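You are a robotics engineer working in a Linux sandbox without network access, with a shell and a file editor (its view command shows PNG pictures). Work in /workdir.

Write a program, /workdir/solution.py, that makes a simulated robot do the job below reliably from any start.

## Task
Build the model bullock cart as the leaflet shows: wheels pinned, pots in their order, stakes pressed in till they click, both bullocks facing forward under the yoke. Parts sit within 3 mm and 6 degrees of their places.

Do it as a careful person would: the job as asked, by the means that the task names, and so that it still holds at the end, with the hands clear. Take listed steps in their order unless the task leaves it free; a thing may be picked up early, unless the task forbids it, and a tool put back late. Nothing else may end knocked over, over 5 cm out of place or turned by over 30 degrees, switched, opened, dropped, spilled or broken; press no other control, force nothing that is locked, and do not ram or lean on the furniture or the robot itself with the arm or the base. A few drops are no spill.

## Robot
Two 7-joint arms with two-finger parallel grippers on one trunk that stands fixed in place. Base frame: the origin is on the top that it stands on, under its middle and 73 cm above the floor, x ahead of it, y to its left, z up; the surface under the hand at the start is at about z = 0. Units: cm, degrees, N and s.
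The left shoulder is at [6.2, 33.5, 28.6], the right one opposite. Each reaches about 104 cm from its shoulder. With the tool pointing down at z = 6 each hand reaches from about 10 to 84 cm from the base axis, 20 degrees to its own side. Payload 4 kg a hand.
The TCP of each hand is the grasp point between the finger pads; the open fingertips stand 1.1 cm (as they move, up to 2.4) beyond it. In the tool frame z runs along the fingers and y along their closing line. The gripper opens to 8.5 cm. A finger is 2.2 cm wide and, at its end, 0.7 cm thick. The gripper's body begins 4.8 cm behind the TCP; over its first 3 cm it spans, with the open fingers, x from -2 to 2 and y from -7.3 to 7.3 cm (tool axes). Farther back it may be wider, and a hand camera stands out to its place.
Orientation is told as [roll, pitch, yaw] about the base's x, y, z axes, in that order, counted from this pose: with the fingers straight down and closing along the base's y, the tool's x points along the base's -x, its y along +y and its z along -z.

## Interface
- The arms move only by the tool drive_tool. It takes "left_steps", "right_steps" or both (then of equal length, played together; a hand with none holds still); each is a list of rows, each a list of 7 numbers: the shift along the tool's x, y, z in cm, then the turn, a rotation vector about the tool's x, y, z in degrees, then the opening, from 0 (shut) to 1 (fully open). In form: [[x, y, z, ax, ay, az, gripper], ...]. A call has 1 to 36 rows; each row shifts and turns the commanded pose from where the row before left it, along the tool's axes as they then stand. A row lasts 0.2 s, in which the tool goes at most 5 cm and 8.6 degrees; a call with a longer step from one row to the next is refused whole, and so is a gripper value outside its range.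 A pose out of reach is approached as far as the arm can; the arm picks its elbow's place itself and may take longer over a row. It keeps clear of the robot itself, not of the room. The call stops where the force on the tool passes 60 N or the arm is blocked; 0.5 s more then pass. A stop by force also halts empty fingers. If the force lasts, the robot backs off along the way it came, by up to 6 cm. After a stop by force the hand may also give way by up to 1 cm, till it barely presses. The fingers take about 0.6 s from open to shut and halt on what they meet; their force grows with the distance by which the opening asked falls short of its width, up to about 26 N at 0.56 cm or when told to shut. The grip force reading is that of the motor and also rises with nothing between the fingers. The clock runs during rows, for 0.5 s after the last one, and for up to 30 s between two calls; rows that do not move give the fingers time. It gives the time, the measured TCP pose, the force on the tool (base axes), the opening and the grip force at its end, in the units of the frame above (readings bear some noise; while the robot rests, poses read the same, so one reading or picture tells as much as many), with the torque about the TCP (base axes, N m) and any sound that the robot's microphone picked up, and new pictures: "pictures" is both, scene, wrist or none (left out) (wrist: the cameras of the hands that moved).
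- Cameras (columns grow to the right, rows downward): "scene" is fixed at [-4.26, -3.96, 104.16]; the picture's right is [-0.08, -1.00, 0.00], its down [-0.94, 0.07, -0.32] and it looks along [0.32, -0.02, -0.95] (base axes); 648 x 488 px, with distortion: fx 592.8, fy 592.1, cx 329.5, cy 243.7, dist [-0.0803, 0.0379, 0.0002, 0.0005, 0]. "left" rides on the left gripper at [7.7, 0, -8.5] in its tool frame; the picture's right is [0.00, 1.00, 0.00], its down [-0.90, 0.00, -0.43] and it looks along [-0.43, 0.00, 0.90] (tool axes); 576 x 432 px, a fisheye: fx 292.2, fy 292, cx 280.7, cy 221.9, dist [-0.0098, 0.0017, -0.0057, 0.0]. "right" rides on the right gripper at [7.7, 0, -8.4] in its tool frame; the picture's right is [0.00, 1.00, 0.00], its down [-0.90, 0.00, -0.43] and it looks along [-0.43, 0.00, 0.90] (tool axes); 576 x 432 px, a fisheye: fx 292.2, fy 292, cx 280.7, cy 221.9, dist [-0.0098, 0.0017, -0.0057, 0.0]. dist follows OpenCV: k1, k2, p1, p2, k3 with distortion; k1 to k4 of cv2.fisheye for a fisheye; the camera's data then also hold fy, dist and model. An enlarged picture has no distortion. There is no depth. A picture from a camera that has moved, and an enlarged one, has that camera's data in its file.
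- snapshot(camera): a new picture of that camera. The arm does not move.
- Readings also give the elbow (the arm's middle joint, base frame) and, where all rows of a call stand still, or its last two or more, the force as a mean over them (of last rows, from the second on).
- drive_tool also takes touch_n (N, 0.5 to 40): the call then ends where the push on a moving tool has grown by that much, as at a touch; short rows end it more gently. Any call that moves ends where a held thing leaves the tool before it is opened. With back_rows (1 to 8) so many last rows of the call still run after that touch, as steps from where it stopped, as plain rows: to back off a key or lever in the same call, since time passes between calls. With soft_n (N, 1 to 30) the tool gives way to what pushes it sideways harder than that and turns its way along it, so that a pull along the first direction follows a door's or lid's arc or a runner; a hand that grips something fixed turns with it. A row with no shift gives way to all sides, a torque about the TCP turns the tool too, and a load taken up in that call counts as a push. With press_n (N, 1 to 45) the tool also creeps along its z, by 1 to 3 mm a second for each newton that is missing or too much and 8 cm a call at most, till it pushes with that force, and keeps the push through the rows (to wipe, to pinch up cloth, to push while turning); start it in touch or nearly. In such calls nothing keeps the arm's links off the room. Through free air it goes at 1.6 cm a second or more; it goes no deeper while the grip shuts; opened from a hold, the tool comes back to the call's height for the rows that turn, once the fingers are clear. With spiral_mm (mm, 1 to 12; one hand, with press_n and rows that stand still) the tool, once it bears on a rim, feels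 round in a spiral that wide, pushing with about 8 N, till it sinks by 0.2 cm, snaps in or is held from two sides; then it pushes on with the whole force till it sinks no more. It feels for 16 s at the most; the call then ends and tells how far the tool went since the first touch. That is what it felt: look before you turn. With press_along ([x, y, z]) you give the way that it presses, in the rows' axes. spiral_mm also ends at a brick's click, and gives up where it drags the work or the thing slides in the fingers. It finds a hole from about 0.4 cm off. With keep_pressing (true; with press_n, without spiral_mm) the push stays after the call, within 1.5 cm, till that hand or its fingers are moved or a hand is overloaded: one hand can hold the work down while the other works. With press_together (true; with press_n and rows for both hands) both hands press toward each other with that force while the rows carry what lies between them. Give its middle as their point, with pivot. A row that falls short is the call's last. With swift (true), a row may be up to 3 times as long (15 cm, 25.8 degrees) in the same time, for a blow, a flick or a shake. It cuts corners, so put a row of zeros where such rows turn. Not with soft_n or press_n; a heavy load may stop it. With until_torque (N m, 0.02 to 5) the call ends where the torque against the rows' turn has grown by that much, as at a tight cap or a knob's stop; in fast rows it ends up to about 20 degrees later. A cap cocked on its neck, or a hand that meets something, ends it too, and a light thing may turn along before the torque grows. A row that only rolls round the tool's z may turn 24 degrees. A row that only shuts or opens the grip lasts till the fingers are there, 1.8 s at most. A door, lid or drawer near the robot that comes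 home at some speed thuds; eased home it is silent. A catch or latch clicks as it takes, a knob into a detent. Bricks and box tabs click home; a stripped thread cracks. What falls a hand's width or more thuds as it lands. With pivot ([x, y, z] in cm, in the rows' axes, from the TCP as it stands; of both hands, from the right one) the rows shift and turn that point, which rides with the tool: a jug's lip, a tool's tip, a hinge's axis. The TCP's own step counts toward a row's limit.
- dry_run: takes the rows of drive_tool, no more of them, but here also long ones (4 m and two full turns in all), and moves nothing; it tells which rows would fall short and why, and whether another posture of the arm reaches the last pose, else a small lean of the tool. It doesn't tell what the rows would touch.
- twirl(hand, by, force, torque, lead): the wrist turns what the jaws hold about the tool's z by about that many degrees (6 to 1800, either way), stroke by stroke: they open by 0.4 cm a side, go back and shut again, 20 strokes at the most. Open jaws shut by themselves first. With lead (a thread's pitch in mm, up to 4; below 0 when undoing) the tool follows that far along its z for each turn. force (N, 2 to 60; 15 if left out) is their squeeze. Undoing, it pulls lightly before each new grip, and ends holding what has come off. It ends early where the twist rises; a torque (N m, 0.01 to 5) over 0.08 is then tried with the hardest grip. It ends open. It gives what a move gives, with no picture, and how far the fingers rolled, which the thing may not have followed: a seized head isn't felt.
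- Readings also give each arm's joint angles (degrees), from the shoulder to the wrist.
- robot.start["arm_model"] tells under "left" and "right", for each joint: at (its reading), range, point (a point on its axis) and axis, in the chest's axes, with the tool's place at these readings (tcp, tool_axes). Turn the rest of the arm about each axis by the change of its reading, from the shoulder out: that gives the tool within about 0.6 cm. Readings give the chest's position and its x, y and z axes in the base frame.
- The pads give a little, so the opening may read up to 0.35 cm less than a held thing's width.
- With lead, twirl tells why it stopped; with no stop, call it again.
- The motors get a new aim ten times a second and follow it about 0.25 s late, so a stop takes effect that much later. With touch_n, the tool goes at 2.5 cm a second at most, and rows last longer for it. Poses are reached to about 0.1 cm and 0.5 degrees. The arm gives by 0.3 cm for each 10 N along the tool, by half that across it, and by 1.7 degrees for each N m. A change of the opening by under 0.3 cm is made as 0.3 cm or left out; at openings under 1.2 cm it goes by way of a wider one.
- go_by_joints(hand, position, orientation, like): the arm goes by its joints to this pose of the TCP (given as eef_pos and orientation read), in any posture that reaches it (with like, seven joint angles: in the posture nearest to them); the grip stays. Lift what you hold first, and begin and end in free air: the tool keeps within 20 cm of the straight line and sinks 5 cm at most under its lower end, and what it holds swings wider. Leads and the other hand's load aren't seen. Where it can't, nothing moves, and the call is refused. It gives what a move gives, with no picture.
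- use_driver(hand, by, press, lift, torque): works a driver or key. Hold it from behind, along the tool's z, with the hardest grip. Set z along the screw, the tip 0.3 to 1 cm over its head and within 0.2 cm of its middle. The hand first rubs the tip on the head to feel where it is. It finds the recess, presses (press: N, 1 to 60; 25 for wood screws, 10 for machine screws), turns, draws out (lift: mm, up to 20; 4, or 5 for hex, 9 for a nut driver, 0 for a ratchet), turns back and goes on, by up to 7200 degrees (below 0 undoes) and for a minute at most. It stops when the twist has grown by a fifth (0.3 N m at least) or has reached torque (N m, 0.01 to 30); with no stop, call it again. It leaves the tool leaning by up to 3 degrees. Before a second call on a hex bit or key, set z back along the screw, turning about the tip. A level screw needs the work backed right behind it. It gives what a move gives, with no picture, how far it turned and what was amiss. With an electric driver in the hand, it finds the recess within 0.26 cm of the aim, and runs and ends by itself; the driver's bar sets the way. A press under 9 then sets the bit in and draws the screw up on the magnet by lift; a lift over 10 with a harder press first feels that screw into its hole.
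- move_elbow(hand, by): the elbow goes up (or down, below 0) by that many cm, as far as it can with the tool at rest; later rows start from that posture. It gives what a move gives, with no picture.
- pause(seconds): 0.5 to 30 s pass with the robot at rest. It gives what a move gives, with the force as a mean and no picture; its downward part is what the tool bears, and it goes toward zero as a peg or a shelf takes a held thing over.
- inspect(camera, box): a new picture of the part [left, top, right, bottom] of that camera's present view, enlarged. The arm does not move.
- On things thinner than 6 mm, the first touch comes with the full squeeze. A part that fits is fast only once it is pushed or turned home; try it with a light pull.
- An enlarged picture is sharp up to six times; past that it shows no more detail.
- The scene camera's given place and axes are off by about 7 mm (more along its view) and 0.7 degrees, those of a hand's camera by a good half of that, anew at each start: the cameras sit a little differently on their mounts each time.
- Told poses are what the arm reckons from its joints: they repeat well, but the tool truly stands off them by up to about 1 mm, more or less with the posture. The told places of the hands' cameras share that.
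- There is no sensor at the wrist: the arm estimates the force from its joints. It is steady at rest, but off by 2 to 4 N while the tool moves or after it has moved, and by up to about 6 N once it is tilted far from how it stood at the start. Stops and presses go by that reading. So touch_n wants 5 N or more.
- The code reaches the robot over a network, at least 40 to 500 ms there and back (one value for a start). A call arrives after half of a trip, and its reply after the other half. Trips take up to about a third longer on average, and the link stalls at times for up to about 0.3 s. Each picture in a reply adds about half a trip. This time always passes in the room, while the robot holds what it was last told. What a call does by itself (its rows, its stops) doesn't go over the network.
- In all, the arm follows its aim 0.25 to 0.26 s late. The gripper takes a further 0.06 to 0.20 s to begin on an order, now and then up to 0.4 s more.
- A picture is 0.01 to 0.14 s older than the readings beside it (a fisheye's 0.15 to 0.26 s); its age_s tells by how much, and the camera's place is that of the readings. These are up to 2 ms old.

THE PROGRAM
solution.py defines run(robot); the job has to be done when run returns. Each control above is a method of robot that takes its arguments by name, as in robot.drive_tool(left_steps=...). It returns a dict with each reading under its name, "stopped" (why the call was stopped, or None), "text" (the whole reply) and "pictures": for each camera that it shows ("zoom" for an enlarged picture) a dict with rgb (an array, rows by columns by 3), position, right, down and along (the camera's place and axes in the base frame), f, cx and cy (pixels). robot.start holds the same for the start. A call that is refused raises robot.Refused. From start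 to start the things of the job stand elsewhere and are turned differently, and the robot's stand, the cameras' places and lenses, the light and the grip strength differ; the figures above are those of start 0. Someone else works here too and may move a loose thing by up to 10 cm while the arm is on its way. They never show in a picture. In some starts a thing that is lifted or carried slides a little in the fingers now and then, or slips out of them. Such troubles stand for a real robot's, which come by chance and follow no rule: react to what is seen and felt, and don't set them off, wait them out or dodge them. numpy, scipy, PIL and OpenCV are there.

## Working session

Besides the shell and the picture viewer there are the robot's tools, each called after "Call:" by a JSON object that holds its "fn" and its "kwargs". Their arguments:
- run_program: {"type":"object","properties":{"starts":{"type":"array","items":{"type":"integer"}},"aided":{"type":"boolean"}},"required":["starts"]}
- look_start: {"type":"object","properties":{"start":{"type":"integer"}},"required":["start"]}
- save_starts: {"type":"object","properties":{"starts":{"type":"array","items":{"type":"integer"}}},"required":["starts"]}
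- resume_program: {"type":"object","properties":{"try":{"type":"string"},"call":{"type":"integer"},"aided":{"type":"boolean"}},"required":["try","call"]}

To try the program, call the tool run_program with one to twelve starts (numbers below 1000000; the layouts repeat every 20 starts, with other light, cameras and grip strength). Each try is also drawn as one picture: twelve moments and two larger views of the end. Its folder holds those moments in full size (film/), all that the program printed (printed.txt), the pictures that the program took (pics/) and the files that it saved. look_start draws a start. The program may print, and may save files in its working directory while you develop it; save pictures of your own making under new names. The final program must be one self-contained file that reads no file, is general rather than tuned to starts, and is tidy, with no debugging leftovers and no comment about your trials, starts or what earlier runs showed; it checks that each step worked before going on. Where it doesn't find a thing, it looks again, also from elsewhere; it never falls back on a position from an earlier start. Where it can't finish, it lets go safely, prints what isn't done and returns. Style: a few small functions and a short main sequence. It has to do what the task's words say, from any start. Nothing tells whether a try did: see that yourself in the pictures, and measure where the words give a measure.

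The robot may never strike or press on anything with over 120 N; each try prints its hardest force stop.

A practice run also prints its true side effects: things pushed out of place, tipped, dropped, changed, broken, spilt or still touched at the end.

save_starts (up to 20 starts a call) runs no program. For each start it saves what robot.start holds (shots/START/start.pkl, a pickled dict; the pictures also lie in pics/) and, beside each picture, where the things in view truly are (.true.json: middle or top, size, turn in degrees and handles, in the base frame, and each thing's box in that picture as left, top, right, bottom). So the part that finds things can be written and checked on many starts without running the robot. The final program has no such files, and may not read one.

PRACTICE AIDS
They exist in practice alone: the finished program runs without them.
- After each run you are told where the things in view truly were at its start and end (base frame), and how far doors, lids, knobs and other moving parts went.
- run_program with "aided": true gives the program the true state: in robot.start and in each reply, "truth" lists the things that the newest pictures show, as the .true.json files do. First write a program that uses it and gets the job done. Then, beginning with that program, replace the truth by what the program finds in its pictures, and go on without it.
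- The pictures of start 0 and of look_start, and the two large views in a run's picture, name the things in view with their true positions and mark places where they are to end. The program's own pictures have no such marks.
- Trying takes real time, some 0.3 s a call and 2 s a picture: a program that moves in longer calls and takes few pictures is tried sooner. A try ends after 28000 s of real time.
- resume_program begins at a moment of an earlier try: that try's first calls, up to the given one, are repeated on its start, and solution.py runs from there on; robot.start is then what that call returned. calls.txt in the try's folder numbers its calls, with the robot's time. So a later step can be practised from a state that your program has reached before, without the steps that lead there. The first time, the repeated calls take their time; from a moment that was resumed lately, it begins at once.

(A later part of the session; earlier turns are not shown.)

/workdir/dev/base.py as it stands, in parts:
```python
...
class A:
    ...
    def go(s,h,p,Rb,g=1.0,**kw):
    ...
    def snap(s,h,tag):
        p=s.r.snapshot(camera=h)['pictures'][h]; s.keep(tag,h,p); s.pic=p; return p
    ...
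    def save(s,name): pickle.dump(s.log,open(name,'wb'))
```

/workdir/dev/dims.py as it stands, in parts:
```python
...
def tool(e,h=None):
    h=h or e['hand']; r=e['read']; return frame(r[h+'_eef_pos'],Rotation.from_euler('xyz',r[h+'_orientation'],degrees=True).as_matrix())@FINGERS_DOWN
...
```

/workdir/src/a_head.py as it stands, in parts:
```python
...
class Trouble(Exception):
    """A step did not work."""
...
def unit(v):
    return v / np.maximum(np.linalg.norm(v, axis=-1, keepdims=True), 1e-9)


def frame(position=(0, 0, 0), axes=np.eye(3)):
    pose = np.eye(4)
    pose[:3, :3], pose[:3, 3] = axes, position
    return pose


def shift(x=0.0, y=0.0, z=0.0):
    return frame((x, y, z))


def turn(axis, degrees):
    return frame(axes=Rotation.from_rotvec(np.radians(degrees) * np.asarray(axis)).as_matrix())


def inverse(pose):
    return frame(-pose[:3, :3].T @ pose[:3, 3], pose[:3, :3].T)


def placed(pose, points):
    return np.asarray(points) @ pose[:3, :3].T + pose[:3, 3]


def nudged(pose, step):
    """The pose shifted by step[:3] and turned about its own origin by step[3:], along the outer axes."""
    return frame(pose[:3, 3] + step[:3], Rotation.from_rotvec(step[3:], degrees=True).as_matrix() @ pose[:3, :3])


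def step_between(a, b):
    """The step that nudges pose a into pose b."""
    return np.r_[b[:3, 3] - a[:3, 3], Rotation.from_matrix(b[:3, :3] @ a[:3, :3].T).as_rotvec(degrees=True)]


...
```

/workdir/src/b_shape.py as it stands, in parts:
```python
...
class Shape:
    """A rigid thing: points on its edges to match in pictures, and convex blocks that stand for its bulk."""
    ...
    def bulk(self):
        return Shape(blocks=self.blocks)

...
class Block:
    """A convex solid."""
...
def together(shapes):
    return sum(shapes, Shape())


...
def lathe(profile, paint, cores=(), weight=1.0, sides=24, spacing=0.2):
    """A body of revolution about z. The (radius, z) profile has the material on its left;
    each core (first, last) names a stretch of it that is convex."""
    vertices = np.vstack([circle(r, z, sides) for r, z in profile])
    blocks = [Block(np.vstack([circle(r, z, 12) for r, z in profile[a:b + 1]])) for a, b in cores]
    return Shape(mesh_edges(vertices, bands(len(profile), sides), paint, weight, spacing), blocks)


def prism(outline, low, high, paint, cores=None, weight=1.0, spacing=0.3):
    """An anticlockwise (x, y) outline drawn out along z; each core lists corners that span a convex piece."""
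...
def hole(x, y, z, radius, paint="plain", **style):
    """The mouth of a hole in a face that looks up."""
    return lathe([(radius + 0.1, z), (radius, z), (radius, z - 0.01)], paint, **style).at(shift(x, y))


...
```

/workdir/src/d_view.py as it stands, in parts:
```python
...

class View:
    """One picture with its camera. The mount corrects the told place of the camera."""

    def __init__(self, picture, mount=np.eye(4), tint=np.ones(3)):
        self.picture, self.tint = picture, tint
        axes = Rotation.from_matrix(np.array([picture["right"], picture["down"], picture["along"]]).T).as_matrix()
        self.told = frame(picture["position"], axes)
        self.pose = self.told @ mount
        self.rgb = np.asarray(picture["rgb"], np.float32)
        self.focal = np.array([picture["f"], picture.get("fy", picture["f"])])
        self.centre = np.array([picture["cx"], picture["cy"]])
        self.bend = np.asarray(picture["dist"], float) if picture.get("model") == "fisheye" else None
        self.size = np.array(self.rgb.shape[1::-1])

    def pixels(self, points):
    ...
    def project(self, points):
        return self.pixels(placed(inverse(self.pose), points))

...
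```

```bash
cd /workdir && cat dev/base.py > solution.py; cat >> solution.py <<'EOF'
def rows(a,h,rs,**kw):
    p0=np.array(a.last[h+'_eef_pos']); t0=a.last['clock']
    a.last=r=a.r.drive_tool(**{h+'_steps':rs},**kw)
    print(len(rs),np.sum(rs,0)[:6].round(2).tolist(),kw or '','->',(np.array(r[h+'_eef_pos'])-p0).round(2),r[h+'_eef_pos'],r[h+'_orientation'],'F',r[h+'_ft_force'],'w',r[h+'_width'],'dt %.1f'%(r['clock']-t0),r['stopped'] or '')
    return r
def run(robot):
    a=A(robot); h='left'
    t=0
    r=robot.go_by_joints(hand='left',position=[32,31.8,12],orientation=[0,0,0],like=[0,0,0,130,0,50,175]); a.last=r; print(r['text'])
    Z=[0,0,0,0,0,0,.35]
    rows(a,h,[Z]); rows(a,h,[Z]*4)
    for d in (0.05,0.05,0.05,-0.05,-0.05,-0.1,0.2,-0.2,0.02,0.02): rows(a,h,[[d,0,0,0,0,0,.35]])
    for d in (0.05,0.05,-0.1,0.2,-0.2): rows(a,h,[[0,d,0,0,0,0,.35]])
    for d in (0.3,-0.3): rows(a,h,[[0,0,0,d,0,0,.35]])
    for d in (1,1,1,-1,-1,.3,.3,.3): rows(a,h,[[0,0,d,0,0,0,.35]])
    a.go(h,[32.02,31.8,9],[0,0,0],.35); a.go(h,[32.02,31.8,5.6],[0,0,0],.35);  a.go(h,[32.02,31.8,5.6],[0,0,0],.35)
    rows(a,h,[[0]*7]); a.go(h,[32,31.8,20],[0,0,0],0); a.go(h,[33.47,9.42,16],[0,0,0],0); a.go(h,[33.47,9.42,14],[0,0,0],0); a.go(h,[33.47,9.42,13.6],[0,0,0],0)
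    for i in range(10): r=rows(a,h,[[0,0,.2,0,0,0,0]]); 
    print(r['text'])
    a.snap(h,'in')
    r=rows(a,h,[[0]*7]*8,press_n=30); print(r['text'])
    r=rows(a,h,[[0]*7]*8,press_n=45); print(r['text'])
    a.snap(h,'in2')
    rows(a,h,[[0,0,0,0,0,0,.3]]); rows(a,h,[[0,0,-3,0,0,0,.3]]*3)
    r=robot.go_by_joints(hand='right',position=[30,-13,20],orientation=[0,0,180],like=[40,10,0,110,0,60,0]); a.last=r; print(r['text'])
    print(robot.dry_run(right_steps=[[20,0,0,0,0,0,1]])['text'])
    print([ (t['name'],t['centre'],t['foot_top_z']) for t in robot.snapshot(camera='left')['truth']])
    a.save('log.pkl')
EOF
```

```text
(no output)
```

Call:
{"fn": "run_program", "kwargs": {"starts": [0], "aided": true}}

```text
start 0: the program ran to its end; ended at 75 s after 55 calls; force stops 0; side effects: none; picture: runs/006_start0/film.png
truly, at the start (base frame, cm): cart body middle [30.3, -5.1, 4.8], turned -90.0 degrees; cart wheel middle [21.7, 20.5, 5.1], turned -5.0 degrees; brass linchpin middle [27.0, 25.5, 2.2], turned -5.0 degrees; side rail middle [26.8, -42.2, 1.1], turned 0.0 degrees; toy bullock middle [25.4, -33.4, 5.1], turned 0.0 degrees; cart wheel middle [35.7, 19.2, 5.1], turned -5.0 degrees; brass linchpin middle [31.4, 25.1, 2.2], turned -5.0 degrees; side rail middle [26.8, -38.0, 1.1], turned 0.0 degrees; toy bullock middle [25.4, -28.2, 5.1], turned 0.0 degrees; orange pot middle [42.3, -29.0, 3.1], turned 0.0 degrees; purple pot middle [42.3, -41.4, 3.1], turned 0.0 degrees; teal pot middle [42.3, -35.2, 3.1], turned 0.0 degrees; red yoke middle [37.4, -32.7, 1.1], turned 0.0 degrees; yellow stake middle [18.9, 33.0, 3.5], turned -5.0 degrees; yellow stake middle [23.3, 32.6, 3.5], turned -5.0 degrees; yellow stake middle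 [27.6, 32.2, 3.5], turned -5.0 degrees
truly, at the end (base frame, cm): cart body middle [30.3, -5.1, 4.8], turned -90.0 degrees; cart wheel middle [21.7, 20.5, 5.1], turned -5.0 degrees; brass linchpin middle [27.0, 25.5, 2.2], turned -5.0 degrees; side rail middle [26.8, -42.2, 1.1], turned 0.0 degrees; toy bullock middle [25.4, -33.4, 5.1], turned 0.0 degrees; cart wheel middle [35.7, 19.2, 5.1], turned -5.0 degrees; brass linchpin middle [31.4, 25.1, 2.2], turned -5.0 degrees; side rail middle [26.8, -38.0, 1.1], turned 0.0 degrees; toy bullock middle [25.4, -28.2, 5.1], turned 0.0 degrees; orange pot middle [42.3, -29.0, 3.1], turned 0.0 degrees; purple pot middle [42.3, -41.4, 3.1], turned 0.0 degrees; teal pot middle [42.3, -35.2, 3.1], turned 0.0 degrees; red yoke middle [37.4, -32.7, 1.1], turned 0.0 degrees; yellow stake middle [18.9, 33.0, 3.5], turned -5.0 degrees; yellow stake middle [23.3, 32.6, 3.5], turned -5.0 degrees; yellow stake middle [27.6, 32.2, 3.5], turned -5.0 degrees
 [0.1, -0.1, 0.4]
left_ft_force: [-4.7, 7.8, 43.5]
left_mean force: [-3.77, 7.93, 43.89]
left_wrist_torque: [-0.08, 0.36, 0.07]
left_width: 1.15
left_grasp_force: 26.0
left_joint angles: [15.2, 28.9, -34.2, 117.6, 24.8, 40.6, 114.3]
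left_elbow: [25.5, 28.39, 65.6]
right_eef_pos: [46.87, -41.63, 27.21]
right_orientation: [0.1, 0.0, 0.0]
right_ft_force: [-0.4, 0.2, 0.9]
right_mean force: [-0.38, -0.09, 0.86]
right_wrist_torque: [-0.04, -0.07, -0.02]
right_width: 8.51
right_grasp_force: 0.2
right_joint angles: [26.2, 22.0, 54.2, 94.3, -18.6, 73.3, -148.5]
right_elbow: [20.9, -26.59, 67.4]
left joints allow a turn about the tool's z of: [100.0, -360.0]
chest position: [-0.03, 0.01, 28.58]
chest axes: [[1.0, 0.0, 0.0005], [0.0, 1.0, 0.0001], [-0.0005, -0.0001, 1.0]]
1 [0.0, 0.0, 0.0, 0.0, 0.0, 0.0]  -> [ 0.01 -0.02  0.1 ] [33.6, 9.43, 11.04] [0.1, 0.0, 0.4] F [-0.4, -0.3, 0.9] w 2.56 dt 2.7 
3 [0.0, 0.0, -9.0, 0.0, 0.0, 0.0]  -> [-0.15  0.06  7.2 ] [33.45, 9.49, 18.24] [0.0, 0.0, 0.3] F [0.3, -0.4, 1.9] w 2.56 dt 1.6 
clock: 74.2
left_eef_pos: [33.44, 9.47, 18.21]
left_orientation: [0.0, 0.1, 0.3]
left_ft_force: [-0.1, -0.9, 1.6]
left_wrist_torque: [0.04, -0.02, -0.19]
left_width: 2.56
left_grasp_force: 0.1
left_joint angles: [9.2, 21.3, -40.6, 111.8, 17.1, 53.1, 121.5]
left_elbow: [20.81, 31.3, 67.89]
right_eef_pos: [30.03, -13.0, 20.01]
right_orientation: [0.3, 0.1, -180.0]
right_ft_force: [-0.9, -0.4, 1.6]
right_wrist_torque: [0.05, -0.14, 0.07]
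right_width: 8.51
right_grasp_force: 0.1
right_joint angles: [58.5, 8.7, 21.4, 119.4, -3.7, 52.6, -35.1]
right_elbow: [9.89, -27.7, 70.09]
chest position: [-0.02, 0.01, 28.58]
chest axes: [[1.0, 0.0, 0.0], [0.0, 1.0, 0.0], [0.0, 0.0, 1.0]]
every row is in reach
[('cart body', [30.3, -5.1, 4.8], [0.0, 9.7]), ('cart wheel', [21.7, 20.5, 5.1], [0.6, 9.6]), ('brass linchpin', [27.0, 25.5, 2.2], [0.8, 3.6]), ('side rail', [26.8, -42.2, 1.1], [0.6, 1.6]), ('toy bullock', [25.4, -33.4, 5.1], [0.6, 9.7]), ('cart wheel', [35.7, 19.2, 5.1], [0.6, 9.6]), ('brass linchpin', [31.4, 25.1, 2.2], [0.8, 3.6]), ('side rail', [26.8, -38.0, 1.1], [0.6, 1.6]), ('toy bullock', [25.4, -28.2, 5.1], [0.6, 9.7]), ('orange pot', [42.3, -29.0, 3.1], [0.6, 5.6]), ('purple pot', [42.3, -41.4, 3.1], [0.6, 5.6]), ('teal pot', [42.3, -35.2, 3.1], [0.6, 5.6]), ('red yoke', [37.4, -32.7, 1.1], [0.6, 1.6]), ('yellow stake', [18.9, 33.0, 3.5], [0.8, 6.1]), ('yellow stake', [23.3, 32.6, 3.5], [0.8, 6.1]), ('yellow stake', [27.6, 32.2, 3.5], [0.8, 6.1])]
```

```bash
cd /workdir && grep -v -E '^(right|left)_(elbow|wrist|grasp|width|orient)|^chest' runs/006_start0/printed.txt | cut -c1-420
```

```text
clock: 4.0
left_eef_pos: [31.97, 31.81, 12.05]
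left_ft_force: [-0.1, -0.4, -0.1]
left_joint angles: [-14.3, 14.0, -19.3, 134.5, 8.1, 32.5, 168.7]
right_eef_pos: [46.88, -41.63, 27.2]
right_ft_force: [-0.2, -0.2, 0.8]
right_joint angles: [26.2, 22.0, 54.2, 94.3, -18.6, 73.3, -148.5]
1 [0.0, 0.0, 0.0, 0.0, 0.0, 0.0]  -> [ 0.02 -0.03 -0.02] [31.99, 31.78, 12.03] [-0.2, 0.1, -0.1] F [-0.2, -0.5, -0.3] w 2.95 dt 1.7 
4 [0.0, 0.0, 0.0, 0.0, 0.0, 0.0]  -> [0.   0.   0.01] [31.99, 31.78, 12.04] [-0.2, 0.1, -0.1] F [-0.1, -0.5, -0.2] w 2.95 dt 1.6 
1 [0.05, 0.0, 0.0, 0.0, 0.0, 0.0]  -> [0.   0.01 0.  ] [31.99, 31.79, 12.04] [-0.2, 0.1, -0.1] F [-0.1, -0.6, -0.2] w 2.95 dt 1.0 
1 [0.05, 0.0, 0.0, 0.0, 0.0, 0.0]  -> [-0.1  -0.02 -0.01] [31.89, 31.77, 12.03] [-0.2, 0.1, 0.0] F [-0.2, -1.2, 0.2] w 2.95 dt 1.0 
1 [0.05, 0.0, 0.0, 0.0, 0.0, 0.0]  -> [0. 0. 0.] [31.89, 31.77, 12.03] [-0.2, 0.1, -0.1] F [-0.4, -1.3, 0.3] w 2.95 dt 1.0 
1 [-0.05, 0.0, 0.0, 0.0, 0.0, 0.0]  -> [0. 0. 0.] [31.89, 31.77, 12.03] [-0.2, 0.1, -0.1] F [-0.4, -1.1, 0.3] w 2.95 dt 0.9 
1 [-0.05, 0.0, 0.0, 0.0, 0.0, 0.0]  -> [0. 0. 0.] [31.89, 31.77, 12.03] [-0.2, 0.1, -0.1] F [-0.4, -1.2, 0.2] w 2.95 dt 1.0 
1 [-0.1, 0.0, 0.0, 0.0, 0.0, 0.0]  -> [ 0.1   0.02 -0.01] [31.99, 31.79, 12.02] [-0.2, 0.1, -0.1] F [-0.5, -1.0, 0.1] w 2.95 dt 1.1 
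1 [0.2, 0.0, 0.0, 0.0, 0.0, 0.0]  -> [-0.1   0.    0.01] [31.89, 31.79, 12.03] [-0.2, 0.1, 0.0] F [-0.6, -0.8, 0.8] w 2.95 dt 1.0 
1 [-0.2, 0.0, 0.0, 0.0, 0.0, 0.0]  -> [ 0.15 -0.02  0.01] [32.04, 31.77, 12.04] [-0.2, 0.1, -0.1] F [-0.4, -0.4, 0.5] w 2.95 dt 1.1 
1 [0.02, 0.0, 0.0, 0.0, 0.0, 0.0]  -> [-0.01  0.    0.  ] [32.03, 31.77, 12.04] [-0.2, 0.1, -0.1] F [-0.6, -0.4, 0.5] w 2.95 dt 1.0 
1 [0.02, 0.0, 0.0, 0.0, 0.0, 0.0]  -> [0.01 0.   0.  ] [32.04, 31.77, 12.04] [-0.2, 0.1, -0.1] F [-0.5, -0.5, 0.5] w 2.95 dt 1.0 
1 [0.0, 0.05, 0.0, 0.0, 0.0, 0.0]  -> [ 0.01  0.12 -0.01] [32.05, 31.89, 12.03] [-0.2, 0.1, 0.0] F [-0.1, -0.5, 0.2] w 2.95 dt 1.0 
1 [0.0, 0.05, 0.0, 0.0, 0.0, 0.0]  -> [0. 0. 0.] [32.05, 31.89, 12.03] [-0.2, 0.1, 0.0] F [-0.6, -0.3, -0.4] w 2.95 dt 1.1 
1 [0.0, -0.1, 0.0, 0.0, 0.0, 0.0]  -> [-0.01 -0.12 -0.01] [32.04, 31.77, 12.02] [-0.2, 0.1, -0.1] F [-0.4, -0.2, -0.6] w 2.95 dt 1.0 
1 [0.0, 0.2, 0.0, 0.0, 0.0, 0.0]  -> [ 0.02  0.22 -0.02] [32.06, 31.99, 12.0] [-0.2, 0.1, 0.0] F [0.1, -0.9, 0.1] w 2.95 dt 1.0 
1 [0.0, -0.2, 0.0, 0.0, 0.0, 0.0]  -> [-0.03 -0.16  0.02] [32.03, 31.83, 12.02] [-0.2, 0.1, -0.1] F [0.3, -0.9, 0.0] w 2.95 dt 1.0 
1 [0.0, 0.0, 0.0, 0.3, 0.0, 0.0]  -> [0.   0.   0.01] [32.03, 31.83, 12.03] [-0.2, 0.1, -0.1] F [0.2, -0.9, 0.1] w 2.95 dt 1.0 
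1 [0.0, 0.0, 0.0, -0.3, 0.0, 0.0]  -> [ 0.    0.01 -0.01] [32.03, 31.84, 12.02] [-0.2, 0.1, -0.1] F [0.0, -0.8, 0.2] w 2.95 dt 0.9 
1 [0.0, 0.0, 1.0, 0.0, 0.0, 0.0]  -> [-0.04 -0.07 -1.02] [31.99, 31.77, 11.0] [-0.2, 0.1, -0.1] F [0.3, 0.3, 0.2] w 2.95 dt 1.0 
1 [0.0, 0.0, 1.0, 0.0, 0.0, 0.0]  -> [ 0.    0.02 -1.02] [31.99, 31.79, 9.98] [-0.2, 0.2, -0.1] F [0.3, -0.7, 1.9] w 2.95 dt 1.0 
1 [0.0, 0.0, 1.0, 0.0, 0.0, 0.0]  -> [-0.01  0.01 -1.03] [31.98, 31.8, 8.95] [-0.2, 0.1, -0.1] F [-0.1, 0.2, 1.2] w 2.95 dt 1.0 
1 [0.0, 0.0, -1.0, 0.0, 0.0, 0.0]  -> [0.   0.   1.04] [31.98, 31.8, 9.99] [-0.2, 0.1, -0.1] F [0.3, -0.2, 1.3] w 2.95 dt 1.0 
1 [0.0, 0.0, -1.0, 0.0, 0.0, 0.0]  -> [ 0.06 -0.03  1.06] [32.04, 31.77, 11.05] [-0.2, 0.1, -0.1] F [1.2, 0.5, 1.7] w 2.95 dt 1.1 
1 [0.0, 0.0, 0.3, 0.0, 0.0, 0.0]  -> [-0.01  0.   -0.37] [32.03, 31.77, 10.68] [-0.2, 0.2, 0.0] F [0.3, 0.1, 2.4] w 2.95 dt 1.0 
1 [0.0, 0.0, 0.3, 0.0, 0.0, 0.0]  -> [-0.02 -0.01 -0.3 ] [32.01, 31.76, 10.38] [-0.2, 0.1, -0.1] F [1.2, 0.2, 2.0] w 2.95 dt 1.0 
1 [0.0, 0.0, 0.3, 0.0, 0.0, 0.0]  -> [-0.01 -0.02 -0.29] [32.0, 31.74, 10.09] [-0.2, 0.2, -0.1] F [1.3, 1.0, 1.4] w 2.95 dt 1.0 
left [32.02 31.8   9.  ] [32.07, 31.85, 9.03] [0.2, -0.4, -0.1] None [-15.4, 19.7, -22.2, 137.2, 18.0, 25.2, 158.1]
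left [32.02 31.8   5.6 ] [31.95, 31.78, 5.63] [0.3, 0.1, -0.1] None [-9.5, 25.8, -15.7, 139.2, 24.4, 17.4, 152.0]
left [32.02 31.8   5.6 ] [32.05, 31.8, 5.52] [-0.2, 0.1, 0.4] None [-10.5, 26.2, -16.3, 139.1, 23.9, 17.2, 152.4]
1 [0, 0, 0, 0, 0, 0]  -> [0. 0. 0.] [32.05, 31.8, 5.52] [-0.2, 0.1, 0.4] F [1.4, -0.9, 0.5] w 1.21 dt 1.5 
left [32.  31.8 20. ] [31.99, 31.81, 20.07] [-0.1, -0.2, -0.1] None [-29.5, 3.3, -32.9, 125.9, 2.2, 51.2, 175.3]
left [33.47  9.42 16.  ] [33.47, 9.43, 15.97] [0.0, 0.3, -0.1] None [11.3, 23.5, -38.4, 113.6, 18.7, 49.3, 120.3]
left [33.47  9.42 14.  ] [33.51, 9.42, 14.04] [0.0, -0.2, -0.1] None [12.8, 25.3, -36.9, 115.6, 21.2, 45.5, 118.0]
left [33.47  9.42 13.6 ] [33.44, 9.42, 13.58] [0.0, -0.2, -0.1] None [13.2, 25.7, -36.5, 116.1, 21.7, 44.7, 117.4]
1 [0.0, 0.0, 0.2, 0.0, 0.0, 0.0]  -> [-0.01  0.03 -0.23] [33.43, 9.45, 13.35] [0.0, -0.2, -0.1] F [1.3, -0.8, 1.7] w 1.21 dt 1.0 
1 [0.0, 0.0, 0.2, 0.0, 0.0, 0.0]  -> [-0.01  0.01 -0.21] [33.42, 9.46, 13.14] [0.0, -0.2, -0.1] F [1.2, -0.8, 1.5] w 1.21 dt 1.0 
1 [0.0, 0.0, 0.2, 0.0, 0.0, 0.0]  -> [ 0.03  0.   -0.19] [33.45, 9.46, 12.95] [0.0, -0.2, -0.1] F [1.2, -0.1, 1.0] w 1.21 dt 1.0 
1 [0.0, 0.0, 0.2, 0.0, 0.0, 0.0]  -> [ 0.01 -0.02 -0.13] [33.46, 9.44, 12.82] [0.0, -0.2, -0.1] F [1.1, 0.3, 1.3] w 1.21 dt 1.0 
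1 [0.0, 0.0, 0.2, 0.0, 0.0, 0.0]  -> [ 0.   -0.03 -0.23] [33.46, 9.41, 12.59] [0.0, -0.2, -0.1] F [0.5, 0.3, 2.7] w 1.21 dt 1.0 
1 [0.0, 0.0, 0.2, 0.0, 0.0, 0.0]  -> [ 0.    0.   -0.01] [33.46, 9.41, 12.58] [0.0, -0.2, -0.1] F [-0.3, 0.6, 6.4] w 1.21 dt 1.1 
1 [0.0, 0.0, 0.2, 0.0, 0.0, 0.0]  -> [ 0.   -0.01 -0.01] [33.46, 9.4, 12.57] [0.0, -0.2, -0.1] F [-1.3, 1.7, 11.2] w 1.21 dt 1.1 
1 [0.0, 0.0, 0.2, 0.0, 0.0, 0.0]  -> [ 0.03 -0.01 -0.02] [33.49, 9.39, 12.55] [0.1, -0.3, -0.1] F [-1.4, 2.2, 15.6] w 1.21 dt 1.0 
1 [0.0, 0.0, 0.2, 0.0, 0.0, 0.0]  -> [ 0.05  0.02 -0.09] [33.54, 9.41, 12.46] [0.2, -0.1, 0.3] F [-1.0, 2.9, 17.8] w 1.15 dt 1.0 
1 [0.0, 0.0, 0.2, 0.0, 0.0, 0.0]  -> [-0.08  0.02 -0.17] [33.46, 9.43, 12.29] [0.2, 0.0, 0.3] F [-2.7, 4.0, 18.6] w 1.15 dt 1.1 
clock: 58.0
left_eef_pos: [33.46, 9.43, 12.29]
left_ft_force: [-2.7, 4.0, 18.6]
left_joint angles: [14.3, 27.3, -35.4, 116.7, 23.1, 43.0, 115.8]
right_eef_pos: [46.88, -41.63, 27.2]
right_ft_force: [-0.3, 0.1, 1.0]
right_joint angles: [26.2, 22.0, 54.2, 94.3, -18.6, 73.3, -148.5]
left joints allow a turn about the tool's z of: [110.0, -360.0]
heard: snap
8 [0, 0, 0, 0, 0, 0] {'press_n': 30} -> [ 0.13  0.02 -1.35] [33.59, 9.45, 10.94] [0.1, -0.1, 0.4] F [-0.9, 5.5, 30.5] w 1.15 dt 2.9 
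clock: 60.9
left_eef_pos: [33.59, 9.45, 10.94]
left_ft_force: [-0.9, 5.5, 30.5]
left_mean force: [-1.45, 4.5, 22.33]
left_joint angles: [15.2, 28.8, -34.1, 117.7, 24.8, 40.5, 114.3]
right_eef_pos: [46.87, -41.63, 27.21]
right_ft_force: [-0.3, 0.0, 1.2]
right_mean force: [-0.4, -0.08, 0.85]
right_joint angles: [26.2, 22.0, 54.2, 94.3, -18.6, 73.3, -148.5]
left joints allow a turn about the tool's z of: [100.0, -360.0]
8 [0, 0, 0, 0, 0, 0] {'press_n': 45} -> [0. 0. 0.] [33.59, 9.45, 10.94] [0.1, -0.1, 0.4] F [-4.7, 7.8, 43.5] w 1.15 dt 2.3 
clock: 63.2
left_eef_pos: [33.59, 9.45, 10.94]
left_ft_force: [-4.7, 7.8, 43.5]
left_mean force: [-3.77, 7.93, 43.89]
left_joint angles: [15.2, 28.9, -34.2, 117.6, 24.8, 40.6, 114.3]
right_eef_pos: [46.87, -41.63, 27.21]
right_ft_force: [-0.4, 0.2, 0.9]
right_mean force: [-0.38, -0.09, 0.86]
right_joint angles: [26.2, 22.0, 54.2, 94.3, -18.6, 73.3, -148.5]
left joints allow a turn about the tool's z of: [100.0, -360.0]
1 [0.0, 0.0, 0.0, 0.0, 0.0, 0.0]  -> [ 0.01 -0.02  0.1 ] [33.6, 9.43, 11.04] [0.1, 0.0, 0.4] F [-0.4, -0.3, 0.9] w 2.56 dt 2.7 
3 [0.0, 0.0, -9.0, 0.0, 0.0, 0.0]  -> [-0.15  0.06  7.2 ] [33.45, 9.49, 18.24] [0.0, 0.0, 0.3] F [0.3, -0.4, 1.9] w 2.56 dt 1.6 
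clock: 74.2
left_eef_pos: [33.44, 9.47, 18.21]
left_ft_force: [-0.1, -0.9, 1.6]
left_joint angles: [9.2, 21.3, -40.6, 111.8, 17.1, 53.1, 121.5]
right_eef_pos: [30.03, -13.0, 20.01]
right_ft_force: [-0.9, -0.4, 1.6]
right_joint angles: [58.5, 8.7, 21.4, 119.4, -3.7, 52.6, -35.1]
every row is in reach
[('cart body', [30.3, -5.1, 4.8], [0.0, 9.7]), ('cart wheel', [21.7, 20.5, 5.1], [0.6, 9.6]), ('brass linchpin', [27.0, 25.5, 2.2], [0.8, 3.6]), ('side rail', [26.8, -42.2, 1.1], [0.6, 1.6]), ('toy bullock', [25.4, -33.4, 5.1], [0.6, 9.7]), ('cart wheel', [35.7, 19.2, 5.1], [0.6, 9.6]), ('brass linchpin', [31.4, 25.1, 2.2], [0.8, 3.6]), ('side rail', [26.8, -38.0, 1.1], [0.6, 1.6]), ('toy bullock', [25.4, -28.2, 5.1]
```

```bash
cd /workdir/src && cat > c_parts.py <<'EOF'


# ---------------------------------------------------------------- the model's parts
# The cart's frame lies on the table under the middle of the deck: x forward, y to its left.
# Each part's frame is set so that the part goes home along its own -z.

DECK_Z, AXLE_Z, BOARD_Z, POLE_Z = 8.4, 6.2, 1.4, 8.0
WELL_XS, STAKE_XS, STAKE_Y, PIN_Y, WHEEL_Y = (-4.6, 0, 4.6), (-6, 0, 6), 3.2, 7.65, 5.7
BULLOCK_X, BULLOCK_Y, YOKE_X = 14.1, 3.8, 18.3
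SIDES = (-1, 1)


def cart_shape():
    axle = [(0, -8.7), (0.4, -8.7), (0.6, -8.4), (0.6, 8.4), (0.4, 8.7), (0, 8.7)]
    pieces = [box((-7.95, 24.95), (-7.45, 7.45), (0, BOARD_Z - 0.05), "walnut", weight=0.3, spacing=0.6),
              box((-7.5, 7.5), (-4, 4), (7.0, DECK_Z)),
              box((-0.9, 0.9), (-4.5, 4.5), (5.3, 7.0)).bulk(),
              box((-1.0, 1.0), (-2.5, 2.5), (BOARD_Z, 5.3)).bulk(),
              lathe(axle, "plain", [(0, 5)], weight=0.5, spacing=0.3).at(shift(z=AXLE_Z) @ turn(X, 90)),
              box((7.5, 17.5), (-0.48, 0.48), (7.1, POLE_Z - 0.02), "green"),
              box((17.5, 19.08), (-0.98, 0.98), (7.1, POLE_Z - 0.02), "green"),
              peg(YOKE_X, 0, POLE_Z, 9.6, 0.3)]
    pieces += [hole(x, 0, DECK_Z, 1.33) for x in WELL_XS]
    for side in SIDES:
        pieces += [hole(x, side * STAKE_Y, DECK_Z, 0.32, sides=16, weight=2) for x in STAKE_XS]
        pieces += [hole(0, side * PIN_Y, AXLE_Z + 0.575, 0.24, sides=16, weight=2)]
        pieces += [peg(BULLOCK_X + x, side * BULLOCK_Y, BOARD_Z, 2.5, 0.275, weight=2) for x in (-1.2, 1.2)]
    return together(pieces)


def wheel_shape():
    rim = [(3.59, -0.53), (4.39, -0.53), (4.49, -0.42), (4.49, 0.42), (4.39, 0.53), (3.59, 0.53), (3.59, -0.53)]
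    hub = [(0.65, -1.09), (1.1, -1.09), (1.1, 1.09), (0.65, 1.09), (0.65, -1.09)]
    felloe = box((3.65, 4.35), (-1.1, 1.1), (-0.52, 0.52)).bulk()
    return together([lathe(rim, "red", sides=48, spacing=0.3), lathe(hub, "yellow", [(1, 2)])]
                    + [felloe.at(turn(Z, angle)) for angle in range(0, 360, 30)])


def pin_shape():
    profile = [(0, -1.6), (0.1, -1.6), (0.2, -1.33), (0.2, 0), (0.52, 0), (0.595, 0.08), (0.595, 1.05), (0.47, 1.2),
               (0, 1.2)]
    return lathe(profile, "yellow", [(0, 3), (4, 8)], spacing=0.12)


def pot_shape(paint):
    profile = [(0, 0), (1.11, 0), (1.24, 0.19), (1.24, 1.05), (1.69, 1.99), (1.76, 2.29), (1.7, 2.67), (0.93, 3.8),
               (0.92, 4.25), (1.25, 4.62), (1.25, 4.98), (0, 4.98)]
    return lathe(profile, paint, [(0, 3), (3, 7), (7, 8), (8, 11)], sides=32)


def stake_shape():
    profile = [(0, -0.7), (0.17, -0.7), (0.31, -0.46), (0.31, 0), (0.595, 0), (0.595, 0.55), (0.52, 0.78),
               (0.595, 1.05), (0.595, 2.35), (0.52, 2.6), (0.595, 2.75), (0.595, 3.3), (0.275, 3.3), (0.275, 4.32),
               (0.14, 4.6), (0, 4.6)]
    return lathe(profile, "yellow", [(0, 3), (4, 11), (12, 15)], spacing=0.12)


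def bar_shape(length, holes, paint):
    mouths = together(hole(x, 0, 0.5, 0.38, weight=2) for x in holes)
    bar = box((-length / 2, length / 2), (-0.7, 0.7), (-0.5, 0.5), paint)
    return (bar + mouths + mouths.at(turn(X, 180))).at(shift(z=0.5))


def bullock_shape():
    side = [(2.33, 0.5), (3.37, 0.5), (3.46, 2.85), (4.58, 3.44), (5.57, 4.85), (7.04, 4.52), (7.87, 5.0), (7.79, 5.62),
            (6.44, 7.25), (5.82, 7.28), (5.38, 6.22), (3.18, 6.2), (2.76, 7.15), (1.95, 7.28), (1.34, 6.26),
            (-1.97, 6.08), (-3.11, 6.19), (-3.88, 5.52), (-3.7, 3.0), (-3.38, 0.5), (-2.33, 0.5), (-2.15, 2.52),
            (-1.66, 3.0), (1.58, 2.95), (2.24, 2.48)]
    cores = [(0, 1, 2, 23, 24), (18, 19, 20, 21, 22), (2, 3, 4, 10, 11, 14, 15, 16, 17, 18, 22, 23),
             (4, 5, 6, 7, 8, 9, 10), (11, 12, 13, 14)]
    horn = lathe([(0.2, 7.2), (0.09, 9.05)], "blue", [(0, 1)], sides=8).bulk()
    return together([prism(side, -0.96, 0.96, "white", cores, weight=0.6).at(turn(X, 90)),
                     box((-2.0, 0.77), (-1.02, 1.02), (3.6, 6.34), "pink", weight=1.5),
                     box((-4, 4), (-1.13, 1.13), (0, 0.5), "green"),
                     horn.at(shift(6.05, 0.7)), horn.at(shift(6.05, -0.7))])


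def fingertip_z(width):
    """How far the fingertips stand beyond the TCP; they swing out as they shut."""
    return 1.15 + np.sqrt(5.7 ** 2 - (width / 2 - 0.55) ** 2) - np.sqrt(5.7 ** 2 - 3.7 ** 2)


def finger_shape():
    """One finger, from the middle of its pad's tip."""
    corner = [(0.62 + 0.48 * np.cos(a), 0.48 * np.sin(a) - 0.48) for a in np.radians([0, 22.5, 45, 67.5, 90])]
    pad = prism([(-1.1, -3.75), (1.1, -3.75), *corner, *[(-x, z) for x, z in corner[::-1]]], -0.66, 0, "black",
                spacing=0.2)
    back = prism([(-3.2, 0.66), (-0.65, 0.66), (-0.65, 1.15), (-1.14, 1.345), (-3.2, 1.345)], -0.7, 0.7, "black",
                 spacing=0.2)
    return pad.at(turn(X, 90)) + back.at(turn(Y, -90))


FINGER = finger_shape()
PALM = together([box((-2, 2), (-2.2, 2.2), (-7.5, -4.8)), box((-3.8, 3.8), (-4.2, 4.2), (-19, -7.5)),
                 box((-5.9, -3.6), (-1.5, 1.5), (-13, -8.0))]).bulk()
CAMERA_BOX = box((3.8, 9.6), (-1.6, 1.6), (-13.5, -8.0)).bulk()


def gripper_shape(width):
    """The gripper at this opening, in the tool's frame, without its camera."""
    y, z = width / 2, fingertip_z(width)
    knuckle = Block([(x, *p) for x in (-1.5, 1.5) for p in ((y + 0.15, z - 3.2), (y + 1.45, z - 3.2), (0.5, -8), (2, -8))])
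    elbow = 7.0 + 0.05 * y
    link = Block([(x, *p) for x in (-1.4, 1.4)
                  for p in ((y + 1, z - 3.7), (y + 3.1, z - 4.6), (elbow, z - 9.8), (3, -9))])
    finger = FINGER.at(shift(0, y, z)) + Shape(blocks=[knuckle, link])
    return finger + finger.at(turn(Z, 180)) + PALM
EOF
cat > e_arm.py <<'EOF'


# ---------------------------------------------------------------- the arms

MOUNT = frame((7.7, 0, -8.45), np.array([[0, 1, 0], [-0.903, 0, -0.4296], [-0.4296, 0, 0.903]]).T)
FULL_WIDTH, TRAVEL_Z = 8.5, 22.0


class Arm:
    """The chain of one arm's joints, to tell what it can reach and in what posture."""

    def __init__(self, start, side):
        model = start["arm_model"][side]
        self.chest = frame(start["chest position"], np.array(start["chest axes"]).T)
        self.at, self.points, self.axes = np.array(model["at"]), np.array(model["point"]), unit(np.array(model["axis"]))
        self.tool = frame(model["tcp"], Rotation.from_matrix(np.array(model["tool_axes"]).T).as_matrix())
        self.low, self.high = np.array(model["range"]).T + np.array([[7, 7, 7, 18, 7, 7, 7], [-7, -7, -7, -4, -7, -7, -7]])
        self.shoulder = placed(self.chest, self.points[1])
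        self.wrist_length = np.linalg.norm(self.points[5] - model["tcp"])

    def forward(self, angles):
        """The tool's pose, and how it moves for a degree of each joint."""
        pose, points, axes = self.chest, [], []
        turns = Rotation.from_rotvec(self.axes * (angles - self.at)[:, None], degrees=True).as_matrix()
        for point, axis, turned in zip(self.points, self.axes, turns):
            points.append(placed(pose, point))
            axes.append(pose[:3, :3] @ axis)
            pose = pose @ frame(point - turned @ point, turned)
        pose = pose @ self.tool
        return pose, np.vstack([np.radians(np.cross(axes, pose[:3, 3] - points)).T, np.transpose(axes)])

    def posture(self, goal):
        """Joint angles with the elbow up that reach the goal, or None."""
        reach = goal[:3, 3] - self.wrist_length * goal[:3, 2] - self.shoulder
        if not 25.5 < np.linalg.norm(reach) < 72.5:
            return None
        heading = np.degrees(np.arctan2(reach[1], reach[0])) * np.sign(self.axes[0, 2])
        angles = np.array([heading, 20.0, 0, 110, 0, 50, 0])
        for count in range(60):
            pose, jacobian = self.forward(angles)
            error = step_between(pose, goal)
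            if count > 8 and np.abs(error).max() < 0.1:
                return angles
            free = np.ones(7)
            for _ in range(2):
                solver = np.linalg.pinv(jacobian * free, 1e-3)
                settle = np.array([0, 0, -0.5 * angles[2], 0, 0, 0, 0]) * free * (count < 30)
                change = solver @ error + settle - solver @ (jacobian @ settle)
                free = 1.0 - (((angles <= self.low) & (change < 0)) | ((angles >= self.high) & (change > 0)))
            angles = angles + change * min(1, 25 / max(np.abs(change).max(), 1e-9))
            if count < 12:
                angles[6] = (angles[6] + 180) % 360 - 180
            angles = np.clip(angles, self.low, self.high) if count >= 12 else angles
            if count == 8 and ((angles < self.low) | (angles > self.high)).any():
                angles[6] = np.clip(angles[6], self.low[6], self.high[6])
        return None


class Hand:
    """One arm with its gripper and camera. Both hands share the latest readings."""

    def __init__(self, robot, side, readings):
        self.robot, self.side, self.readings = robot, side, readings
        self.arm = Arm(robot.start, side)
        self.mount, self.tint, self.level = MOUNT, np.ones(3), 0.0
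        self.opening, self.heard = FULL_WIDTH, ""

    @property
    def pose(self):
        axes = Rotation.from_euler("xyz", self.readings[self.side + "_orientation"], degrees=True).as_matrix()
        return frame(self.readings[self.side + "_eef_pos"], axes) @ FINGERS_DOWN

    @property
    def width(self):
        return self.readings[self.side + "_width"]

    @property
    def angles(self):
        return np.array(self.readings[self.side + "_joint angles"])

    def order(self, control, **arguments):
        reply = getattr(self.robot, control)(**arguments)
        self.readings.update(reply)
        self.heard += " ".join(line for line in reply["text"].splitlines() if line.startswith("heard"))
        return reply["stopped"]

    def follow(self, poses, **options):
        """Drives through the poses, one a row. Returns why it was stopped, or None."""
        for first in range(0, len(poses), 36):
            rows, last = [], self.pose
            for pose in poses[first:first + 36]:
                step = step_between(np.eye(4), inverse(last) @ pose)
                rows.append([*map(float, step), float(np.clip(self.opening / FULL_WIDTH, 0, 1))])
                last = pose
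            stopped = self.order("drive_tool", **{self.side + "_steps": rows}, **options)
            if stopped:
                return stopped
        return None

    def move(self, *goals, stride=3.0, **options):
        """Drives in straight lines through the goals, by stride cm a row at most."""
        poses, last = [], self.pose
        for goal in goals:
            step = step_between(last, goal)
            count = int(max(np.linalg.norm(step[:3]) / stride, np.linalg.norm(step[3:]) / 7.5)) + 1
            poses += [nudged(last, step * (k + 1) / count) for k in range(count)]
            last = goal
        return self.follow(poses + [last], **options)

    def open_to(self, width):
        self.opening = width
        self.follow([self.pose])

    def rise(self, z=TRAVEL_Z):
        if self.pose[2, 3] < z - 0.5:
            self.move(shift(z=z - self.pose[2, 3]) @ self.pose)

    def fly(self, goal):
        """Takes the empty hand through free air to the goal, elbow up."""
        high = shift(z=max(TRAVEL_Z - goal[2, 3], 0)) @ goal
        posture = self.arm.posture(high)
        if posture is None:
            raise Trouble(f"the {self.side} hand cannot reach {goal[:3, 3].round(1)}")
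        self.rise()
        orientation = Rotation.from_matrix((high @ FINGERS_DOWN)[:3, :3]).as_euler("xyz", degrees=True)
        self.order("go_by_joints", hand=self.side, position=high[:3, 3].tolist(), orientation=orientation.tolist(),
                   like=posture.tolist())
        self.move(goal)

    def look(self, points=None):
        """A picture from the hand's camera: all that it sees, or enlarged around the points."""
        if points is None:
            picture = self.robot.snapshot(camera=self.side)["pictures"][self.side]
        else:
            whole = View(self.robot.start["pictures"][self.side], self.pose, self.mount)
            pixels = whole.project(points)
            half = np.clip(np.ptp(pixels, axis=0).max() / 2, 48, 200)
            middle = np.clip((pixels.min(0) + pixels.max(0)) / 2, half, whole.size - half)
            box_ = np.r_[middle - half, middle + half].astype(int).tolist()
            picture = self.robot.inspect(camera=self.side, box=box_)["pictures"]["zoom"]
        return View(picture, self.pose, self.mount, self.width, self.tint)
EOF
python3 - <<'EOF'
s=open('d_view.py').read()
old=s[s.index('class View:'):s.index('        self.rgb = np')]
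new='''class View:
    """One picture from a hand's camera, with the tool's pose and the jaws' width at that moment."""

    def __init__(self, picture, tool, mount, width=0.0, tint=np.ones(3)):
        self.picture, self.tool, self.width, self.tint = picture, tool, width, tint
        self.pose = tool @ mount
'''
open('d_view.py','w').write(s.replace(old,new))
EOF
cd /workdir; cat > dev/survey.py <<'EOF'

import pickle
def down(x,y,z,yaw=0,pitch=0): return shift(x,y,z)@turn(Z,yaw)@turn(Y,pitch)@FINGERS_DOWN
def run(robot):
    readings=dict(robot.start); H={s:Hand(robot,s,readings) for s in('left','right')}; log={}
    def keep(tag,h,v): log[tag]=dict(side=h.side,pic=v.picture,tool=v.tool,width=v.width); print(tag,v.tool[:3,3],h.angles)
    L,R=H['left'],H['right']
    cart=[t for t in robot.start['truth'] if t['name']=='cart body'][0]
    C=shift(*cart['centre'][:2],0)@turn(Z,cart['yaw'])@shift(-8.5)
    L.fly(down(38,18,35,0,14)); keep('overL',L,L.look())
    R.fly(down(38,-34,35,0,14)); keep('overR',R,R.look())
    log['truth']=robot.snapshot(camera='scene')['truth']+robot.start['truth']
    d=C[:3,3]; m=placed(C,[8.5,0,0])
    L.fly(down(d[0]+5,d[1],20,0)); keep('calL0',L,L.look())
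    keep('padL',L,L.look(placed(L.pose,[[0,-5,-1],[0,5,1]])))
    L.fly(down(d[0],d[1]+5,20,90)); keep('calL1',L,L.look())
    L.fly(down(d[0]-5,d[1],20,180)); keep('calL2',L,L.look())
    L.fly(down(35,30,30,0))
    R.fly(down(d[0]+5,d[1],20,0)); keep('calR0',R,R.look())
    keep('padR',R,R.look(placed(R.pose,[[0,-5,-1],[0,5,1]])))
    R.fly(down(d[0],d[1]+5,20,90)); keep('calR1',R,R.look())
    R.fly(down(d[0]-5,d[1],20,180)); keep('calR2',R,R.look())
    R.fly(down(m[0]+8,m[1]-8,28,0,-15)); keep('leaf',R,R.look())
    pickle.dump(log,open('log.pkl','wb'))
EOF
cat > build.sh <<'EOF'
#!/bin/bash
cd /workdir; cat src/[a-z]_*.py "$@" > solution.py; python3 -m py_compile solution.py && wc -l solution.py
EOF
chmod +x build.sh; ./build.sh dev/survey.py; cat > dev/t2.py <<'EOF'
import sys,pickle,time; sys.path.insert(0,'/workdir')
from solution import *
np.set_printoptions(precision=1,suppress=True,linewidth=200)
st=pickle.load(open('/workdir/shots/0/start.pkl','rb'))
for side in('left','right'):
    a=Arm(st,side); sg=1 if side=='left' else -1
    for g in [down(38,18*sg,35,0,14),down(32,33*sg,6),down(32,33*sg,6,180),down(19,33*sg,6,180,-20),down(19,33*sg,6,0,20),down(19,33*sg,6,0,28),down(30,0,10,90),down(30,0,10,270),down(30,0,10,0,45),down(30,0,10,0,-45),down(30,0,10,90,45),down(40,-20*sg,10,0,0),down(30,30*sg,3,90,-45)]:
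        t=time.time(); q=a.posture(g); print(side,g[:3,3],q,'%.0fms'%((time.time()-t)*1e3))
EOF
python3 dev/t2.py
```

```text
597 solution.py
left [38. 18. 35.] [ 15.1  15.6  -7.6  82.   -3.3  95.4 157.5] 4ms
left [32. 33.  6.] [-14.6  25.4 -18.4 138.9  25.3  18.4 153.7] 3ms
left [32. 33.  6.] [ -0.2  23.9   0.  139.5  -0.   16.7   0.3] 3ms
left [19. 33.  6.] None 0ms
left [19. 33.  6.] None 0ms
left [19. 33.  6.] [-11.3  33.1 -14.7 137.9  10.5  38.5 167. ] 3ms
left [30.  0. 10.] [ 52.8  29.7  -1.4 110.7   1.1  39.6  35.2] 3ms
left [30.  0. 10.] [  61.8   29.6   11.1  111.1   -8.5   40.  -135.5] 3ms
left [30.  0. 10.] [ 28.4  54.5 -13.3  79.8 -16.3  83.  147.7] 3ms
left [30.  0. 10.] [ 87.7  36.7   2.2 128.7  78.9  44.6  20.9] 3ms
left [30.  0. 10.] [-14.4  52.1 -57.2 139.4  -1.9 -14.4  70.4] 3ms
left [ 40. -20.  10.] [ 54.3  54.4  -6.8  58.8   6.   67.1 119.4] 3ms
left [30. 30.  3.] [ 47.5  48.9   2.2 125.8  39.4  47.8   6.5] 3ms
right [ 38. -18.  35.] [ 15.   15.6  -7.6  82.1  -3.3  95.4 157.5] 3ms
right [ 32. -33.   6.] [-14.7  25.4 -18.4 139.   25.4  18.4 153.7] 4ms
right [ 32. -33.   6.] [ -0.3  23.8   0.  139.5  -0.   16.6   0.4] 3ms
right [ 19. -33.   6.] None 0ms
right [ 19. -33.   6.] None 0ms
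right [ 19. -33.   6.] [-11.4  33.1 -14.7 138.   10.6  38.4 167. ] 3ms
right [30.  0. 10.] [  61.7   29.6   11.1  111.2   -8.5   40.  -135.5] 3ms
right [30.  0. 10.] [ 52.7  29.6  -1.4 110.8   1.1  39.6  35.2] 3ms
right [30.  0. 10.] [ 28.3  54.5 -13.3  79.9 -16.3  82.9 147.7] 3ms
right [30.  0. 10.] [ 87.8  36.7   2.2 128.7  78.9  44.6  20.9] 3ms
right [30.  0. 10.] [  71.    57.1    9.6   71.8   10.9   92.5 -156.4] 3ms
right [40. 20. 10.] [ 54.3  54.4  -6.8  58.9   6.   67.  119.4] 3ms
right [ 30. -30.   3.] [-41.   49.   -3.3 133.2 -51.4  41.7   0.1] 3ms
```

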